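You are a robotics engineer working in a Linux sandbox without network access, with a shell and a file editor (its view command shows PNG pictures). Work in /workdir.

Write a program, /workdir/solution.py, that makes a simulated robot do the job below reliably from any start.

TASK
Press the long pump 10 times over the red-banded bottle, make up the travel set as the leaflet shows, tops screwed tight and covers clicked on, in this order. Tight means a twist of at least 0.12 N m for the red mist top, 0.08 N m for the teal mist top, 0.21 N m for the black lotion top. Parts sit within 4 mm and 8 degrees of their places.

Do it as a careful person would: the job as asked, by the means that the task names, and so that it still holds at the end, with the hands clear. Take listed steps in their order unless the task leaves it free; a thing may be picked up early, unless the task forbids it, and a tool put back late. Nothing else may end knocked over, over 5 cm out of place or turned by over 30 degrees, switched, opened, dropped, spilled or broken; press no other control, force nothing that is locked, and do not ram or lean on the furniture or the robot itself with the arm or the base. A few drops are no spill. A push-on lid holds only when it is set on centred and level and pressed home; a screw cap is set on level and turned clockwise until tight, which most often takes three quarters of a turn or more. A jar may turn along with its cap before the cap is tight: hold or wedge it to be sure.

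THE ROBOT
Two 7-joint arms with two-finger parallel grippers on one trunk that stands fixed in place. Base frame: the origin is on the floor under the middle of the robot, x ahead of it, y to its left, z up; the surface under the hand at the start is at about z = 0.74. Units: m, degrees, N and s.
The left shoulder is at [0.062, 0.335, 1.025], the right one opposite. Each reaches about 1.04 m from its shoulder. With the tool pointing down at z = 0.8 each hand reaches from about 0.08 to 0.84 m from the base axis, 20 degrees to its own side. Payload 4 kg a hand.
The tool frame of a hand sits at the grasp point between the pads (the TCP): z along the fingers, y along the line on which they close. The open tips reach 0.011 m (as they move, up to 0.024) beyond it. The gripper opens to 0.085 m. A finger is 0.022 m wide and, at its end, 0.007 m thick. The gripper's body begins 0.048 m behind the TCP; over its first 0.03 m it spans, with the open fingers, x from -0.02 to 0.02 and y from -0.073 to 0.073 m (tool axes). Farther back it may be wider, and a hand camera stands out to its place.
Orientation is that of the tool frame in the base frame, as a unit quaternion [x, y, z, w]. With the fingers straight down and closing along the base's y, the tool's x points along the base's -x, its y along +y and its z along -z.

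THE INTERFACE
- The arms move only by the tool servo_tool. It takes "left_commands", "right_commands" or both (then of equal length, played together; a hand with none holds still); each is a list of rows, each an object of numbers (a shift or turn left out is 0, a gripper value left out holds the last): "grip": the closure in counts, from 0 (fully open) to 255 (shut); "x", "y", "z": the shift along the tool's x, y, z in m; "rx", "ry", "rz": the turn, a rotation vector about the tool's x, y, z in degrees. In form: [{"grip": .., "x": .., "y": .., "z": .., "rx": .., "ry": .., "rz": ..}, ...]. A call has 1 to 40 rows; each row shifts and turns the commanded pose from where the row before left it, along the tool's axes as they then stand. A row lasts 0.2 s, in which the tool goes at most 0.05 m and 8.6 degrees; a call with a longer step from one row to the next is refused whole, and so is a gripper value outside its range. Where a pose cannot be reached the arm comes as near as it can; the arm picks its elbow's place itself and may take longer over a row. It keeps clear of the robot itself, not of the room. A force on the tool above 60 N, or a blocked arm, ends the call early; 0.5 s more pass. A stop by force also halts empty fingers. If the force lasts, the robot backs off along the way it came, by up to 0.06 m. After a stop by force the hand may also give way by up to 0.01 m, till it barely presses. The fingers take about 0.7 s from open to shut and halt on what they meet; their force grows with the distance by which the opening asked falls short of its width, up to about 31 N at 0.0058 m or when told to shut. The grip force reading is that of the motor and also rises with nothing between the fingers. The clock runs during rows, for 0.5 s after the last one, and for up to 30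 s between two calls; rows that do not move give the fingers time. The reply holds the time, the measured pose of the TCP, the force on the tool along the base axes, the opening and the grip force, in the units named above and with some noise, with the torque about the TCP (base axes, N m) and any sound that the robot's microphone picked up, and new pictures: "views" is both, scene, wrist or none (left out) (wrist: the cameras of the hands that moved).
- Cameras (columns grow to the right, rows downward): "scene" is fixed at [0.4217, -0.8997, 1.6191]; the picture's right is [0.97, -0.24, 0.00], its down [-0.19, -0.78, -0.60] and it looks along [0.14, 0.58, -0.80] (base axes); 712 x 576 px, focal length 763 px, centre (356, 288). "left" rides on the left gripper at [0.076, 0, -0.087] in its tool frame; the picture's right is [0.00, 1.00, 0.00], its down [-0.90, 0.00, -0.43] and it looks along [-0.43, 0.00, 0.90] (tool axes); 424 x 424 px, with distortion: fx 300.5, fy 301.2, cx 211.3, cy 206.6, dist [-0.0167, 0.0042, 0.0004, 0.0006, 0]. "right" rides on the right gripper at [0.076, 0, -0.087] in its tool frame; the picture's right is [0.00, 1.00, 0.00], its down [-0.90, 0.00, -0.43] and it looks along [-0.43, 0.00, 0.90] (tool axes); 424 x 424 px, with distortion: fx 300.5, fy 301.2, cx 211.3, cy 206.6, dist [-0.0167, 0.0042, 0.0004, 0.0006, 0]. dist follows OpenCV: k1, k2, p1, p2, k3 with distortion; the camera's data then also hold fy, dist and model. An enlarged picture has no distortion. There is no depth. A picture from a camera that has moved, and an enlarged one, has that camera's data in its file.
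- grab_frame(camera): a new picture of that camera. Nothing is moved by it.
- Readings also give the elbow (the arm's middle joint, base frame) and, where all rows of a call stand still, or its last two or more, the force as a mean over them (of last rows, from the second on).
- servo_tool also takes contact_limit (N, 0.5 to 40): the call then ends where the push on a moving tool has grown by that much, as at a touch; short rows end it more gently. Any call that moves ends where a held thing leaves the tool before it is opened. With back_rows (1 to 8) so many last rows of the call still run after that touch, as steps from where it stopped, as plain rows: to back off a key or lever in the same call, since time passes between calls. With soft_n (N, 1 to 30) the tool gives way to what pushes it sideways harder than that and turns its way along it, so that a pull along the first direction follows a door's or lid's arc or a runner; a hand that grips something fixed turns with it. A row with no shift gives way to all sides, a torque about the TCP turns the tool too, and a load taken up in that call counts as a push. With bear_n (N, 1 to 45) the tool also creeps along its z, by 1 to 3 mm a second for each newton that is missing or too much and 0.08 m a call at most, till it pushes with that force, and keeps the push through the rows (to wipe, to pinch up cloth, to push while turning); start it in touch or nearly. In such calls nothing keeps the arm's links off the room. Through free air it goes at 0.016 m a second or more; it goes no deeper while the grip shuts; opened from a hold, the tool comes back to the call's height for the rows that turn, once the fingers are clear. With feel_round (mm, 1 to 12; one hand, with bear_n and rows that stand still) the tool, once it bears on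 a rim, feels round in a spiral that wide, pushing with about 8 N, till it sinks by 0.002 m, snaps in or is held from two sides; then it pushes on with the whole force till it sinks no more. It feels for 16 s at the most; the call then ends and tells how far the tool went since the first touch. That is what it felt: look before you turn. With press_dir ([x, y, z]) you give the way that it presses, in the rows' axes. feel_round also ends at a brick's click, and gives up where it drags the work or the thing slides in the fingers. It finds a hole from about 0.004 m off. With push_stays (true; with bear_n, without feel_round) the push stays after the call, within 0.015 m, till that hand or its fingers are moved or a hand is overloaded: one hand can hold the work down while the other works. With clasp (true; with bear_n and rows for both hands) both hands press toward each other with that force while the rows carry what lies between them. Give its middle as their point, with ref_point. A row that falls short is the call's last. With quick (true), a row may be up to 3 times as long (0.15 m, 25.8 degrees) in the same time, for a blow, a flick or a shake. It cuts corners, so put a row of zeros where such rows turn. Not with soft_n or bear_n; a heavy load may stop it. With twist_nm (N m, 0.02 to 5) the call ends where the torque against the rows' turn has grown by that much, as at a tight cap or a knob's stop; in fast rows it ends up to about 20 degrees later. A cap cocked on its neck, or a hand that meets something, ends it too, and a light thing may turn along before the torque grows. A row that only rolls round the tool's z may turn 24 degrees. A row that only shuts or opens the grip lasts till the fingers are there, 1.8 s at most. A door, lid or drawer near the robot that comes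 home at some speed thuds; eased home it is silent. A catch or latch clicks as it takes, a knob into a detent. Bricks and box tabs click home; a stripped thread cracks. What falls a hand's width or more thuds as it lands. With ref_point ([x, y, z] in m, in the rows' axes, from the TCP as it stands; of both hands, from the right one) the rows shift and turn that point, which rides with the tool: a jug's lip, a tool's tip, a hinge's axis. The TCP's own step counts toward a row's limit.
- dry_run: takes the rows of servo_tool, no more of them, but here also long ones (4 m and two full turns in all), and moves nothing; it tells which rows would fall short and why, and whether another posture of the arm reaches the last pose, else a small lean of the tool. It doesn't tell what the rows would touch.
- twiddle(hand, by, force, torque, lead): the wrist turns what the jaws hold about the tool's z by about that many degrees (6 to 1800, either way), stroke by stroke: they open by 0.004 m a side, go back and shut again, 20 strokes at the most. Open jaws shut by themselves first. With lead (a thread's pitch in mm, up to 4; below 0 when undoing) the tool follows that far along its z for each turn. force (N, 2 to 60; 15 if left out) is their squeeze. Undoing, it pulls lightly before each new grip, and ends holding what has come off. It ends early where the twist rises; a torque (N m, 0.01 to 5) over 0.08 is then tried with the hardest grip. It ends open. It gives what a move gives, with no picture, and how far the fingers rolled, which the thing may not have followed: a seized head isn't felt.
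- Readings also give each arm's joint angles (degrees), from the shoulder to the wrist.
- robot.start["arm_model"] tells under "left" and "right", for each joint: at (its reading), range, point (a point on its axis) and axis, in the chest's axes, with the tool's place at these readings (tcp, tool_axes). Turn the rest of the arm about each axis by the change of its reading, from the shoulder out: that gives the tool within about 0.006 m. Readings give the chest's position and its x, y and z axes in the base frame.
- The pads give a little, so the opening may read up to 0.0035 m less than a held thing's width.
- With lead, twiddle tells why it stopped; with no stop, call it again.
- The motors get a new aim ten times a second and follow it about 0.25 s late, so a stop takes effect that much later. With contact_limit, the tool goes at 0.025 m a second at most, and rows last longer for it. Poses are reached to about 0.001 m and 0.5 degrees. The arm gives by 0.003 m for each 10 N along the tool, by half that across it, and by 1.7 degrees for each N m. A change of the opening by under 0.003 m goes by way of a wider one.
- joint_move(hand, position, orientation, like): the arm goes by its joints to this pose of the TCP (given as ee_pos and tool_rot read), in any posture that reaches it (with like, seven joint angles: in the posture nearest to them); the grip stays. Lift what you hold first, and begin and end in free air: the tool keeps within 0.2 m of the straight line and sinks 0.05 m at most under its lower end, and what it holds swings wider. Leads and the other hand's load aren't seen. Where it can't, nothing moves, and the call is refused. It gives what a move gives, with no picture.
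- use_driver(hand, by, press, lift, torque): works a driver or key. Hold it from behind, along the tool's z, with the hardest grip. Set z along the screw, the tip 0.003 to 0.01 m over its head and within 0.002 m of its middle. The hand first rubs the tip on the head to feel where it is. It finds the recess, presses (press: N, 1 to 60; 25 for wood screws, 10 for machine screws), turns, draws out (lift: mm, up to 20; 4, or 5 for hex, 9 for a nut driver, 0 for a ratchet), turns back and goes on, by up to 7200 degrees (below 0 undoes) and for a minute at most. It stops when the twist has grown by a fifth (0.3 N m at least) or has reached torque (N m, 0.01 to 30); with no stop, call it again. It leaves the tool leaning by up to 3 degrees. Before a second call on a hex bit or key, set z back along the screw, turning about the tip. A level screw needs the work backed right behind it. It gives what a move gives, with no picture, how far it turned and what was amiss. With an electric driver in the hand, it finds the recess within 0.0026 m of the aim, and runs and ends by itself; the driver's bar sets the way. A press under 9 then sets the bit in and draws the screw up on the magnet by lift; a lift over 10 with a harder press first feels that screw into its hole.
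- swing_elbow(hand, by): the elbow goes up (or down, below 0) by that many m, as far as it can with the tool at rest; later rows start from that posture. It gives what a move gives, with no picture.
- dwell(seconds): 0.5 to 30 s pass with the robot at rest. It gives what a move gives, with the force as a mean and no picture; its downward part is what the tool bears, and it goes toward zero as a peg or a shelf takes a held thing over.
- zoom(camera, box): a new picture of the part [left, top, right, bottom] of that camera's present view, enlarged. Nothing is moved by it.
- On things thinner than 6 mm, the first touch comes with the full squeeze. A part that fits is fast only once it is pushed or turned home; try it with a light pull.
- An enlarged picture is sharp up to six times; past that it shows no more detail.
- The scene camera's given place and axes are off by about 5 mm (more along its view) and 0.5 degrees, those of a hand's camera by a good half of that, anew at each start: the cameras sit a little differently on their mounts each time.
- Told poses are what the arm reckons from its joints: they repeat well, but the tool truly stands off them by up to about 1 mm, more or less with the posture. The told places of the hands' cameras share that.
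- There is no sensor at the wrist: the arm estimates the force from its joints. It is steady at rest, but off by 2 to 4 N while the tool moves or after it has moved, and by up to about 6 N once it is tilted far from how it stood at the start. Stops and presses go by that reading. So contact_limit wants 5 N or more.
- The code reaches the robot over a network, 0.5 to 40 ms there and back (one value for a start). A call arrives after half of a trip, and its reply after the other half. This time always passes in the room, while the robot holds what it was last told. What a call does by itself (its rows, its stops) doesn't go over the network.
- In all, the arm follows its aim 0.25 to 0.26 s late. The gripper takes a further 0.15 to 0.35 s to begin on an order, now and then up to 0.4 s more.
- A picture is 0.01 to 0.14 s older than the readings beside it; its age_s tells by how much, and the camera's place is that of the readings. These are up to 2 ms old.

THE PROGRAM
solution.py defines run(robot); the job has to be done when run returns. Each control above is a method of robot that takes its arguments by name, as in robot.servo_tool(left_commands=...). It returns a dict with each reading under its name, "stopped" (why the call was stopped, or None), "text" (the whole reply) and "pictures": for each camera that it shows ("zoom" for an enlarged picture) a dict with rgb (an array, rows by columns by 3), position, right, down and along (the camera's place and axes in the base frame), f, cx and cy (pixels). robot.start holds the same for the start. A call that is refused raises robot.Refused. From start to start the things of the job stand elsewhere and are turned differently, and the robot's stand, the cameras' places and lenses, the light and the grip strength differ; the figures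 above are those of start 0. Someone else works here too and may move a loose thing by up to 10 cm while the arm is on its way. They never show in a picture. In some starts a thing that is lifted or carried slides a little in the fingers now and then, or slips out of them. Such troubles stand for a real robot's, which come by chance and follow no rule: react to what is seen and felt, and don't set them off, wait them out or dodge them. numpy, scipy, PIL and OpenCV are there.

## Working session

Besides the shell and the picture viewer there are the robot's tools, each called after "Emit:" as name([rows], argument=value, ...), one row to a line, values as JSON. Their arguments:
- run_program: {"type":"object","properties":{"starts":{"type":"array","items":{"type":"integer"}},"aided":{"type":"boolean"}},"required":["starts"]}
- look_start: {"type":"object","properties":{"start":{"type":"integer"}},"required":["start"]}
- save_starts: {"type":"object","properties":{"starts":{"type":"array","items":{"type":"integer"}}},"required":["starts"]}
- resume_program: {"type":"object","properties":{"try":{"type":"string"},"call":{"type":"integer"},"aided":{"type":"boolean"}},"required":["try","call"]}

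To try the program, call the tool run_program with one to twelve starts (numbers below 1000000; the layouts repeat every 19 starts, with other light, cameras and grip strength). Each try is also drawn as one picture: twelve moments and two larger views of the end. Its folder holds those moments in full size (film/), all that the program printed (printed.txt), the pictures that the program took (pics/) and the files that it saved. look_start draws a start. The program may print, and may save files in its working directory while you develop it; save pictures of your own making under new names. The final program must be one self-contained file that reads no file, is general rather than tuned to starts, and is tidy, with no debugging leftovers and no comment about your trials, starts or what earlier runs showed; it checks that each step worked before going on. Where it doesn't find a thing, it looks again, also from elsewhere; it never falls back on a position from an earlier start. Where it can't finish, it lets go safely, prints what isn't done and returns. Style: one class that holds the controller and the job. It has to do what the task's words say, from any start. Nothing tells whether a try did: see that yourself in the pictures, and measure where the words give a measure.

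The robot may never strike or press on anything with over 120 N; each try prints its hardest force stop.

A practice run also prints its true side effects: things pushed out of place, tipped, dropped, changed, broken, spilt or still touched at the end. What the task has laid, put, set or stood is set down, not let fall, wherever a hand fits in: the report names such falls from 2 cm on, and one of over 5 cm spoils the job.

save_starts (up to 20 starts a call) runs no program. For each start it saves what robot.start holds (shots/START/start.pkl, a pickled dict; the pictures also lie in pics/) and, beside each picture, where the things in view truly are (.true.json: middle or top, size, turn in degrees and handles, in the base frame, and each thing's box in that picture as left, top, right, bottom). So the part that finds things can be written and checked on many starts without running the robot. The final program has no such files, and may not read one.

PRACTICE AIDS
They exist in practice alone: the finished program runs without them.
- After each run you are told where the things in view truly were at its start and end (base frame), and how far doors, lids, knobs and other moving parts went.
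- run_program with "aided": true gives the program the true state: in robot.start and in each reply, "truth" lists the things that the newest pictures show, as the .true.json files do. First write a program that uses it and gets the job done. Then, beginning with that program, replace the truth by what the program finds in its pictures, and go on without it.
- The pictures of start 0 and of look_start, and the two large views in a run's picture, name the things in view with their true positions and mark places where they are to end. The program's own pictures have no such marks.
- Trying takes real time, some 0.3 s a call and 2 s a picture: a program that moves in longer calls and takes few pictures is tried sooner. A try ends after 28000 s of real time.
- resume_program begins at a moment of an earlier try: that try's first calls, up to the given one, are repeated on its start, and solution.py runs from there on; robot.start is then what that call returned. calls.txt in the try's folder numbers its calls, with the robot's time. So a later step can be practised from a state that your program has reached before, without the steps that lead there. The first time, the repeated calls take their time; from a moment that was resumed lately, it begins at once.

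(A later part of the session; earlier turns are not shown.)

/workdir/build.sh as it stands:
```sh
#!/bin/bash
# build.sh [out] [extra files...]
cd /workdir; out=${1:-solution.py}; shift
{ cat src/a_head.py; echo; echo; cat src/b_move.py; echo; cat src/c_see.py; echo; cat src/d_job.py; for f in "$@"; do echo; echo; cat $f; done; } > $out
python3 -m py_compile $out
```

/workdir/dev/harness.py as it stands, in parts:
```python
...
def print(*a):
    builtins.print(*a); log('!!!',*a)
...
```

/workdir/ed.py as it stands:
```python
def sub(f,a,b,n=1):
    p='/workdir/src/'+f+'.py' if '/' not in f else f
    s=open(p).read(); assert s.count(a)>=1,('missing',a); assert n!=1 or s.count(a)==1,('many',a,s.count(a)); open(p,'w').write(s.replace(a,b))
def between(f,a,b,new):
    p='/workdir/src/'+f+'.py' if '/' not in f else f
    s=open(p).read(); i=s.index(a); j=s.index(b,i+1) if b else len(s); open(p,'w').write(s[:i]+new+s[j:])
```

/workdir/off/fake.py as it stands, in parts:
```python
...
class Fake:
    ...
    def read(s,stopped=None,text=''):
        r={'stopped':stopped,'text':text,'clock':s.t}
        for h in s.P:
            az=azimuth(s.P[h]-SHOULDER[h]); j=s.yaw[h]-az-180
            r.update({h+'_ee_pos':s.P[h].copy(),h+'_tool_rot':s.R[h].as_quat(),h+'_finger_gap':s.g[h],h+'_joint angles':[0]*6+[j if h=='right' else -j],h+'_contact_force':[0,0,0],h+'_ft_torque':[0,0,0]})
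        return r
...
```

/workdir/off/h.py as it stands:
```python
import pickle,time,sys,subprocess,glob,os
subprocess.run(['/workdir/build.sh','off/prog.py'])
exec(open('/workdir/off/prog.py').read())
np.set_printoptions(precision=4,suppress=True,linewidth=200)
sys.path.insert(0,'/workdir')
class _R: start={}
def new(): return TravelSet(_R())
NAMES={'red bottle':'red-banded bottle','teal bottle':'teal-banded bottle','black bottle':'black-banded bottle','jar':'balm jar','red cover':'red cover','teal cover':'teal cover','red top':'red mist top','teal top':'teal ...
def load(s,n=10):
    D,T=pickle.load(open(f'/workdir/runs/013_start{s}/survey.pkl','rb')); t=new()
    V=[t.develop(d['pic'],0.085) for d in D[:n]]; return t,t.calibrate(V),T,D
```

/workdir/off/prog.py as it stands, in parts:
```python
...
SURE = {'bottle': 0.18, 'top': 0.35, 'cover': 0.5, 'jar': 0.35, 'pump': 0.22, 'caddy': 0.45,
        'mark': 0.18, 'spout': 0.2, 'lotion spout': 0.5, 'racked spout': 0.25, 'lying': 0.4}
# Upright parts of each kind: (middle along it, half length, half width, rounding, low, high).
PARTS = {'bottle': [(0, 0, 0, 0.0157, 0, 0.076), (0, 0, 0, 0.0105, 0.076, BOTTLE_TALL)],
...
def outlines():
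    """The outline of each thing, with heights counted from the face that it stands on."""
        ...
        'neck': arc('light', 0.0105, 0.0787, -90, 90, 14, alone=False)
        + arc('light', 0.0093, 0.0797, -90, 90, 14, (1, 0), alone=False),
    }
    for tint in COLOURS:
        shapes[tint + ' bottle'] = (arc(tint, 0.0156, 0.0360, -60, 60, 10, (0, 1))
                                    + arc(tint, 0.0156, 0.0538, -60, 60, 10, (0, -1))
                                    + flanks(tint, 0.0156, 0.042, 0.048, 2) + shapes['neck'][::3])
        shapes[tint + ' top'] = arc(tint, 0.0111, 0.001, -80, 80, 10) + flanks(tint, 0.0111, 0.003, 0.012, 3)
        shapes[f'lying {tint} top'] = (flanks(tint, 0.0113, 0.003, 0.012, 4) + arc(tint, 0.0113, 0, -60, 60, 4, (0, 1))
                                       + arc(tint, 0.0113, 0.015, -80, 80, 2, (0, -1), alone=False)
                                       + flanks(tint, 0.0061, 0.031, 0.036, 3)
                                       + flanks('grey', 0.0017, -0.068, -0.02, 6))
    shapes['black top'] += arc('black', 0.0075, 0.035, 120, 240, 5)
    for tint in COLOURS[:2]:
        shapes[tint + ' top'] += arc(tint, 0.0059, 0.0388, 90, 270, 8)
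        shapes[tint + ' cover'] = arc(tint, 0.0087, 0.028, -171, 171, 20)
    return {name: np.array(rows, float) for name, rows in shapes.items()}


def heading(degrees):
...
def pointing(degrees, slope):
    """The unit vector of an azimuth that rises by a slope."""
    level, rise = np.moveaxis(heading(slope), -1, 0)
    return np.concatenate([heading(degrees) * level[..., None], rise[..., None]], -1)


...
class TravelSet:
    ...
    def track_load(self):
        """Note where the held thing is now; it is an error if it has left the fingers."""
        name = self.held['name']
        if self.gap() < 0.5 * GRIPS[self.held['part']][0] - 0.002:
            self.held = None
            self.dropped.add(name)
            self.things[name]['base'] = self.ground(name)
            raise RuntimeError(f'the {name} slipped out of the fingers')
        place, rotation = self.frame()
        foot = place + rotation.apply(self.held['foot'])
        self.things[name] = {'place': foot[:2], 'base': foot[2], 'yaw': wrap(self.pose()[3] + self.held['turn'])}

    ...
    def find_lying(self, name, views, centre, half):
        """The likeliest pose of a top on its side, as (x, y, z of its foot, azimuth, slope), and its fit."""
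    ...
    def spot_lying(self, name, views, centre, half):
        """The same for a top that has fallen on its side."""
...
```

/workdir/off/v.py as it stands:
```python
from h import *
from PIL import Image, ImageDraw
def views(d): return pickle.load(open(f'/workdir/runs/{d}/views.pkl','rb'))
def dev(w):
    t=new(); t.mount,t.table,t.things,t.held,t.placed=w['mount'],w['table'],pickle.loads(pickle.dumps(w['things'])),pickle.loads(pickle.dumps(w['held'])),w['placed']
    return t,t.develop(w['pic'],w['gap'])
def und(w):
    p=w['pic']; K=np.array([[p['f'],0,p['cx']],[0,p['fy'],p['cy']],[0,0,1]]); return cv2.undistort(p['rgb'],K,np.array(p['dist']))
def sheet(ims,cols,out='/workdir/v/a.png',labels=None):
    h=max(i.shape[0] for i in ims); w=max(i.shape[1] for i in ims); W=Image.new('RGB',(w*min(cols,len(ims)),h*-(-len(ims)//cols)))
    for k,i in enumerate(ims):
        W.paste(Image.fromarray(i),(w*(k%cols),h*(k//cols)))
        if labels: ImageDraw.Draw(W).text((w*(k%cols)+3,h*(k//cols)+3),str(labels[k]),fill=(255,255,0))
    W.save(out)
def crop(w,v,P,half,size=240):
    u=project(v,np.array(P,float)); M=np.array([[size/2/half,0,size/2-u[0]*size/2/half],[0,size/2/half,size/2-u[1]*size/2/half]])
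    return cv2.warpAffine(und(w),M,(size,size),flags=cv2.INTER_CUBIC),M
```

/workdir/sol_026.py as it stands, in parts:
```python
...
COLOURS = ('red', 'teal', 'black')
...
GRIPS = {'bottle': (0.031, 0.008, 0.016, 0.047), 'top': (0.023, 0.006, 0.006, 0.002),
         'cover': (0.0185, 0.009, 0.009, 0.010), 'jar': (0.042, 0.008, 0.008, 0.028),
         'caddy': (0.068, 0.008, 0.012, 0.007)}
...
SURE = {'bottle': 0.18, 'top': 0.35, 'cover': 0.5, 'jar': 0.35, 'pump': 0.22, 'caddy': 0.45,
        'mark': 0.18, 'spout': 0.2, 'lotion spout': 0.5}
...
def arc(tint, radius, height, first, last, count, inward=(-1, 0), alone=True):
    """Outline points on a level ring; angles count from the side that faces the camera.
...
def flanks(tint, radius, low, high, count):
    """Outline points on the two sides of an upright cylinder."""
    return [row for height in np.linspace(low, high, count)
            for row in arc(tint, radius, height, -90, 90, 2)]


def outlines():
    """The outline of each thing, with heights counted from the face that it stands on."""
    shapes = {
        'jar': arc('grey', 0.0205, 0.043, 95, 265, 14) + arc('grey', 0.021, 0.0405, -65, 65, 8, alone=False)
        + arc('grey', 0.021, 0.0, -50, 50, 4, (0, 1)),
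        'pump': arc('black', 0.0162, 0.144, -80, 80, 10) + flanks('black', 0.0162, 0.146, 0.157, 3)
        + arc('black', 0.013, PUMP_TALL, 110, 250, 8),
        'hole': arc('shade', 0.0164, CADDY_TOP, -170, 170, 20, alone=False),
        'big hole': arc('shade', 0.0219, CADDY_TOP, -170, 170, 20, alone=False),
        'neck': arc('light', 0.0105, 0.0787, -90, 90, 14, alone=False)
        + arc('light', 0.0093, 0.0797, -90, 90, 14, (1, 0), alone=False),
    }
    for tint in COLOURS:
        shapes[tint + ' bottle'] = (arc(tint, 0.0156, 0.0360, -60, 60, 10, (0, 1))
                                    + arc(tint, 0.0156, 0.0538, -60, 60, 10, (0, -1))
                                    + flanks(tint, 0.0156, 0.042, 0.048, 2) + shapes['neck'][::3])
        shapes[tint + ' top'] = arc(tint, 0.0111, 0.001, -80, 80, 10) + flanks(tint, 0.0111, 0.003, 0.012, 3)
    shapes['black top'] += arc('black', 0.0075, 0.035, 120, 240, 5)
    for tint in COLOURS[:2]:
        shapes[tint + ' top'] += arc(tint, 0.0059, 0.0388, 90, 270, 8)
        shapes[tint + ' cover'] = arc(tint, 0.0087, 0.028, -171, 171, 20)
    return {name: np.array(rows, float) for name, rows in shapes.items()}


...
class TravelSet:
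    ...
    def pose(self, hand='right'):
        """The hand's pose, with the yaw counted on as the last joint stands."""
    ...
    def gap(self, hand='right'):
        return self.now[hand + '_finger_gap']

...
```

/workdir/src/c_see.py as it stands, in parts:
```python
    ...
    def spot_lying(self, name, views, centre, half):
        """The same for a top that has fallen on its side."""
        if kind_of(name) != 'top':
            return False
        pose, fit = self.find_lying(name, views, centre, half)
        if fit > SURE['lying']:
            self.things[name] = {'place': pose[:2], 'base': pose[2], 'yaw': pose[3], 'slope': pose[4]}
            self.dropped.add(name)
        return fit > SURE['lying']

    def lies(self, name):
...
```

```bash
cd /workdir && export PYTHONPATH=$PYTHONPATH:off OMP_NUM_THREADS=1; cat > off/q.py <<'E'
from v import *
A=pickle.load(open('off/ly.pkl','rb')); S=pickle.load(open('off/S.pkl','rb'))
C=[c for c in A if c[1]=='red top' and c[0]>'031'][:10]; B=[c for c in A if c[1]=='black top']
D=[(dev(ws[0])[0],[dev(w)[1] for w in ws],c) for d,n,ws,c,tilt in C]
E=[(dev(ws[0])[0],[dev(w)[1] for w in ws],c) for d,n,ws,c,tilt in B]
for name in ('old','C','D','F'):
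    sh=S[name]; R=[];Q=[]
    for t,V,c in D:
        t.shapes['lying black top']=np.array(sh,float) if sh else outlines()['lying black top']
        R.append(t.find_lying('black top',V,c[:2],0.14)[1])
    for t,V,c in E:
        t.shapes['lying black top']=np.array(sh,float) if sh else outlines()['lying black top']
        p,f=t.find_lying('black top',V,c[:2],0.14); Q.append(f*(1 if np.linalg.norm(p[:3]-0.027*pointing(p[3],p[4])-c)<0.006 else -1))
    print(name,'false',np.sort(R).round(2),'true',np.sort(Q).round(2),flush=True)
E
time timeout 570 python3 off/q.py
```

```text
old false [0.08 0.09 0.1  0.14 0.14 0.15 0.18 0.22 0.24 0.26] true [-0.34  0.21  0.3   0.4   0.4   0.41  0.42  0.45  0.48  0.49  0.49  0.49  0.5   0.51  0.52  0.59  0.62]
C false [0.08 0.08 0.11 0.11 0.12 0.12 0.14 0.16 0.17 0.27] true [0.33 0.33 0.38 0.38 0.4  0.41 0.44 0.44 0.47 0.47 0.48 0.48 0.49 0.49 0.5  0.51 0.58]
D false [0.1  0.1  0.1  0.12 0.12 0.16 0.16 0.16 0.21 0.38] true [-0.37  0.37  0.37  0.4   0.41  0.43  0.43  0.45  0.45  0.48  0.49  0.49  0.57  0.57  0.6   0.63  0.63]
F false [0.08 0.09 0.13 0.15 0.15 0.17 0.19 0.21 0.28 0.37] true [-0.32  0.34  0.37  0.37  0.39  0.4   0.45  0.46  0.46  0.46  0.48  0.49  0.5   0.51  0.53  0.54  0.58]
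real	6m11.450s
user	6m2.362s
sys	0m0.695s
```

```bash
cd /workdir && grep -H "left the tool" runs/*/log.txt | grep -v '!!!' | sed 's/ j \[.*\]//; s/ F \[.*\] Tz \S*//' | cut -c1-140; n=$(grep -n "TAKE black top tube" runs/032_start2/log.txt | cut -d: -f1 | head -1); sed -n "$n,+10p" runs/032_start2/log.txt | sed 's/ j \[.*\]//' | cut -c1-150; echo; grep -A12 "TAKE .* tube" runs/032_start{3,5,7,8,10,11,13,15}/log.txt | grep -E "TAKE|LAY|IN HAND|!!!|released" | cut -c1-150 | head -40
```

```text
runs/021_start2/log.txt:  #119 181.2 r12  [ 0.5874 -0.4196  0.8867] y265.9 p49.7 g 0.0 stopped in row 7 (right hand): the held thing left th
runs/021_start4/log.txt:  #426 638.8 r4  [ 0.5683 -0.3971  0.8682] y94.4 p0.3 g 0.0 stopped in row 4 (right hand): the held thing left the t
runs/024_start20/log.txt:  #43 89.3 r14  [ 0.5275 -0.488   0.8579] y299.6 p50.2 g 0.0 stopped in row 8 (right hand): the held thing left the
runs/024_start20/log.txt:  #523 784.9 r10  [ 0.5548 -0.3478  0.8818] y209.5 p-0.1 g 0.0 stopped in row 7 (right hand): the held thing left t
runs/024_start28/log.txt:  #116 182.7 r23  [ 0.6208 -0.4124  0.8773] y290.0 p50.1 g 0.0 stopped in row 7 (right hand): the held thing left t
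runs/027_start49/log.txt:  #100 160.0 r21  [ 0.4503 -0.3586  0.8195] y44.2 p0.1 g 0.0063 stopped in row 19 (right hand): the held thing left
runs/027_start49/log.txt:  #200 303.8 r20  [ 0.4981 -0.3115  0.9832] y240.5 p-9.9 g 0.0 stopped in row 13 (right hand): the held thing left 
runs/028_start10/log.txt:  #76 134.5 r22  [ 0.4526 -0.2637  0.851 ] y312.7 p-0.3 g 0.0 stopped in row 14 (right hand): the held thing left t
runs/029_start1/log.txt:  #173 233.4 r22  [ 0.5685 -0.3237  0.9339] y291.0 p13.3 g 0.0 stopped in row 15 (right hand): the held thing left t
runs/031_start0/log.txt:  #160 234.4 r6  [ 0.4849 -0.3098  0.8881] y210.1 p-0.1 g 0.0 stopped in row 6 (right hand): the held thing left the
runs/031_start10/log.txt:  #234 349.8 r6  [ 0.7006 -0.1386  0.9348] y259.9 p-10.2 g 0.0 stopped in row 6 (right hand): the held thing left t
runs/032_start2/log.txt:  #186 328.4 r26  [ 0.5891 -0.2061  0.7998] y187.3 p-10.1 g 0.0 stopped in row 1 (right hand): the held thing left t
runs/032_start3/log.txt:  #66 125.5 r34  [ 0.7248 -0.1886  0.9327] y90.3 p43.3 g 0.0 stopped in row 34 (right hand): the held thing left the
    TAKE black top tube [  0.5895  -0.2046   0.7694 187.3218 -10.    ]
  #181 321.3 r10 conta=7 [ 0.5894 -0.2046  0.7698] y187.5 p-9.9 F [1.1, 1.3, 2.5] Tz 0.07 g 0.0136  
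  #182 322.0 r1  [ 0.5894 -0.2047  0.7703] y187.5 p-10.0 F [1.1, 1.2, 2.3] Tz 0.04 g 0.0136  
  #183 323.4 r1  [ 0.5894 -0.2042  0.7694] y187.4 p-10.0 F [1.2, 1.5, 1.2] Tz -0.12 g 0.0024  
  #184 324.7 r4  [ 0.5889 -0.2045  0.8001] y187.5 p-10.1 F [0.6, 1.6, -0.3] Tz -0.22 g 0.0  
    LAY DOWN tube 68.82638816587898 1
  #186 328.4 r26  [ 0.5891 -0.2061  0.7998] y187.3 p-10.1 F [0.0, 1.1, -0.2] Tz 0.02 g 0.0 stopped in row 1 (right hand): the held thing left the tool
!!! recover black top: the right hand fell short: stopped in row 1 (right hand): the held thing left the tool; the commanded pose is now the measured 
  #187 330.1 r6  [ 0.5887 -0.2046  0.8547] y187.4 p-10.1 F [0.8, 1.2, -0.3] Tz -0.24 g 0.0  
      ~ IN HAND black lotion top [-9.4 -0.2 53.8] [0.564, -0.21, 0.751] yaw -177.0 tilt 80
    LAY DOWN tube 68.82638816587898 2

runs/032_start5/log.txt:    TAKE red top tube [ 0.4809 -0.4484  0.7689 89.6758 10.    ]
runs/032_start5/log.txt-    LAY DOWN tube 98.94239462628529 1
runs/032_start5/log.txt-    released red top err [-24.1  -6.2] tilt 90 z [0.736, 0.767]/0.7513 yaw -69.0/-160 (age 0)
runs/032_start5/log.txt:    TAKE black top tube [  0.4026  -0.3848   0.7681 171.9748   5.    ]
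runs/032_start5/log.txt:    TAKE black top tube [  0.3919  -0.3833   0.7693 171.9748  15.    ]
runs/032_start5/log.txt-!!! recover black top: the fingers do not get at the black top
runs/032_start5/log.txt:    TAKE black top tube [  0.4023  -0.3883   0.7681 175.9459   5.    ]
runs/032_start5/log.txt:    TAKE black top tube [  0.3915  -0.3876   0.7693 175.9459  15.    ]
runs/032_start5/log.txt-!!! recover black top: the fingers do not get at the black top
runs/032_start5/log.txt:    TAKE black top tube [  0.4028  -0.3886   0.7681 175.9802   5.    ]
runs/032_start5/log.txt:    TAKE black top tube [  0.3921  -0.3879   0.7693 175.9802  15.    ]
runs/032_start5/log.txt-!!! recover black top: the fingers do not get at the black top
runs/032_start5/log.txt:    TAKE black top tube [  0.4027  -0.3885   0.7681 175.9567   5.    ]
runs/032_start5/log.txt:    TAKE black top tube [  0.392   -0.3877   0.7693 175.9567  15.    ]
runs/032_start5/log.txt-!!! recover black top: the fingers do not get at the black top
runs/032_start5/log.txt:    TAKE black top tube [  0.4026  -0.3886   0.7681 175.9104   5.    ]
runs/032_start5/log.txt:    TAKE black top tube [  0.3918  -0.3878   0.7693 175.9104  15.    ]
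runs/032_start5/log.txt-!!! recover black top: the fingers do not get at the black top
runs/032_start5/log.txt-    TAKE teal top None [ 0.5608 -0.2898  0.8476 90.     10.    ]
runs/032_start5/log.txt:    TAKE teal top tube [  0.4675  -0.3181   0.7797 159.2012 -25.    ]
runs/032_start5/log.txt-    LAY DOWN tube -123.95569685056475 1
runs/032_start5/log.txt-      ~ IN HAND teal mist top [ 2.4 -0.1 -4.5] [0.49, -0.725, 0.752] yaw 127.0 tilt 91
runs/032_start5/log.txt-    released teal top err [-13.7 -21.6] tilt 90 z [0.737, 0.766]/0.7430 yaw -52.0/-140 (age 0)
```

```bash
cd /workdir && python3 - <<'E'
from ed import *
between('a_head',"        shapes[f'lying {tint} top'] = (","    return {name: np.array",'''        shapes[f'lying {tint} top'] = (flanks(tint, 0.0113, 0.003, 0.012, 4) + arc(tint, 0.0113, 0, -60, 60, 4, (0, 1))
                                       + arc(tint, 0.0113, 0.015, -80, 80, 2, (0, -1), alone=False))
    shapes['black top'] += arc('black', 0.0075, 0.035, 120, 240, 5)
    shapes['lying black top'] += (flanks('black', 0.0033, 0.0225, 0.025, 2) + flanks('black', 0.0058, 0.0175, 0.0175, 1)
                                  + arc('black', 0.004, 0.0365, -90, 90, 2, (0, -1))
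                                  + flanks('grey', 0.0038, -0.008, -0.003, 2) + flanks('grey', 0.0017, -0.06, -0.02, 4))
    for tint in COLOURS[:2]:
        shapes[tint + ' top'] += arc(tint, 0.0059, 0.0388, 90, 270, 8)
        shapes[f'lying {tint} top'] += flanks(tint, 0.0061, 0.031, 0.036, 3) + flanks('grey', 0.0017, -0.068, -0.02, 6)
        shapes[tint + ' cover'] = arc(tint, 0.0087, 0.028, -171, 171, 20)
''')
sub('a_head',"'racked spout': 0.25, 'lying': 0.4}","'racked spout': 0.25,\n        'lying red top': 0.4, 'lying teal top': 0.4, 'lying black top': 0.3}")
sub('c_see',"""        if fit > SURE['lying']:
            self.things[name] = {'place': pose[:2], 'base': pose[2], 'yaw': pose[3], 'slope': pose[4]}
            self.dropped.add(name)
        return fit > SURE['lying']
""","""        if fit < SURE['lying ' + name]:
            return False
        self.things[name] = {'place': pose[:2], 'base': pose[2], 'yaw': pose[3], 'slope': pose[4]}
        self.dropped.add(name)
        return True
""")
sub('b_move',"if self.gap() < 0.5 * GRIPS[self.held['part']][0] - 0.002:","if self.gap() < 0.4 * GRIPS[self.held['part']][0] or 'left the tool' in str(self.now['stopped']):")
E
./build.sh off/tidy.py; awk 'length>120{print FILENAME": "FNR": "length}' off/tidy.py; python3 -m pyflakes off/tidy.py 2>&1 | head; wc -l off/tidy.py; diff sol_026.py off/tidy.py | grep -c '^[<>]'; export PYTHONPATH=$PYTHONPATH:off OMP_NUM_THREADS=1; timeout 500 python3 off/dbg.py 0 4 2>&1 | tail -9 | cut -c1-150; sed -n '/    def spot(/,/    def hole(/p' src/c_see.py
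```

```text
python3.13: No module named pyflakes
1574 off/tidy.py
260
0
The travel set is made up.
   rb y270 p50>300 | spot [ 0.47 -0.3 ] 30 way -60 | cc y67 p-0>210 | rb y300 p50>290 | tb y30 p0>30 | bb y210 p0>210 | rt y240 p-10 | tt y230 p-10 | 
   sim 567 s, 344 calls, 48 pics, cpu 12
4
    tight: the jar 96 room 4.0 pose 87 [ 0.529 -0.428  0.915 40.    20.   ] ball [-0.006  0.     0.059  0.   ] vs black top strain 0.00
The travel set is made up.
   rb y280 p50>290 | spot [ 0.59 -0.38] -142 way -52 | cc y219 p-0>218 | rb y290 p50>290 | tb y220 p-0>220 | bb y210 p-20>210 | rt y250 p-20 | tt y220
   sim 563 s, 346 calls, 49 pics, cpu 13
    def spot(self, name, views, centre, half):
        """Look for a thing in a region of the views; notes its place and tells whether it shows."""
        if self.lies(name):
            return self.spot_lying(name, views, centre, half)
        kind = kind_of(name)
        base = self.things[name]['base'] if name in self.things and name not in self.dropped else self.ground(name)
        yaw = self.things[name]['yaw'] if name in self.things else 0.0
        if kind == 'caddy':
            found, fit = self.find_caddy(views, centre, half)
            options = [(found[:2], fit)]
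            yaw = found[2]
        else:
            others = [thing['place'] for other, thing in self.things.items()
                      if other != name and kind_of(other) in ('bottle', 'cover', 'jar', 'pump')
                      and abs(thing['base'] - base) < 0.003 and not (self.held and self.held['name'] == other)]
            shapes = [self.shapes['collar' if name == 'black top' and len(views) == 1 else name]]
            if kind == 'bottle' and np.max(half) < 0.02:
                shapes.append(self.shapes['neck'])
            options = [(place, fit) for shape in shapes
                       for place, fit in self.candidates(views, shape, base, centre, half)
                       if all(np.linalg.norm(place - other) > 0.018 for other in others)]
        place, fit = max(options, key=lambda option: option[1], default=(centre, 0))
        astray = kind == 'top' and name in self.dropped and np.linalg.norm(place - self.slots[name]) > 0.008
        if fit < SURE[kind] or astray:
            return len(views) > 1 and name in self.things and self.spot_lying(name, views, centre, half)
        self.things[name] = {'place': place, 'base': base, 'yaw': yaw}
        if kind == 'caddy':
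            self.note_set()
        if kind == 'top' and base < self.table + RACK_TOP + 0.002:
            self.note_rack(name)
        return True

    def spot_lying(self, name, views, centre, half):
        """The same for a top that has fallen on its side."""
        if kind_of(name) != 'top':
            return False
        pose, fit = self.find_lying(name, views, centre, half)
        if fit < SURE['lying ' + name]:
            return False
        self.things[name] = {'place': pose[:2], 'base': pose[2], 'yaw': pose[3], 'slope': pose[4]}
        self.dropped.add(name)
        return True

    def lies(self, name):
        return 'slope' in self.things.get(name, ())

    def hole(self, slot):
```

```bash
cd /workdir && python3 - <<'E'
from ed import *
sub('c_see',"""            return len(views) > 1 and name in self.things and self.spot_lying(name, views, centre, half)
""","""            fallen = len(views) > 1 if name in self.dropped else len(views) > 3 and name in self.things
            return fallen and self.spot_lying(name, views, centre, half)
""")
E
./build.sh solution.py && cp solution.py sol_033.py && cp -r src src_033 && python3 - <<'E'
import ast,re
s=open('/workdir/solution.py').read(); t=ast.parse(s)
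names=[n.name for n in ast.walk(t) if isinstance(n,ast.FunctionDef)]+[x.id for n in t.body if isinstance(n,ast.Assign) for y in n.targets for x in ast.walk(y) if isinstance(x,ast.Name)]
print('unused',[n for n in set(names) if len(re.findall(r'\b'+n+r'\b',s))<2])
print(max(map(len,s.split('\n'))), 'open(' in s, 'truth' in s)
E
export PYTHONPATH=$PYTHONPATH:off OMP_NUM_THREADS=1; timeout 300 python3 off/dbg.py 15 2>&1 | tail -4 | cut -c1-150
```

```text
unused ['__init__', 'run']
120 False False
  File "/workdir/off/fake.py", line 93, in cached
    if not os.path.exists(f): pickle.dump(surveyed(sorted(glob.glob(f'/workdir/runs/021_start{s}'))[-1]),open(f,'wb'))
                                                   ~~~~~~~~~~~~~~~~~~~~~~~~~~~~~~~~~~~~~~~~~~~~~~~~^^^^
IndexError: list index out of range
```

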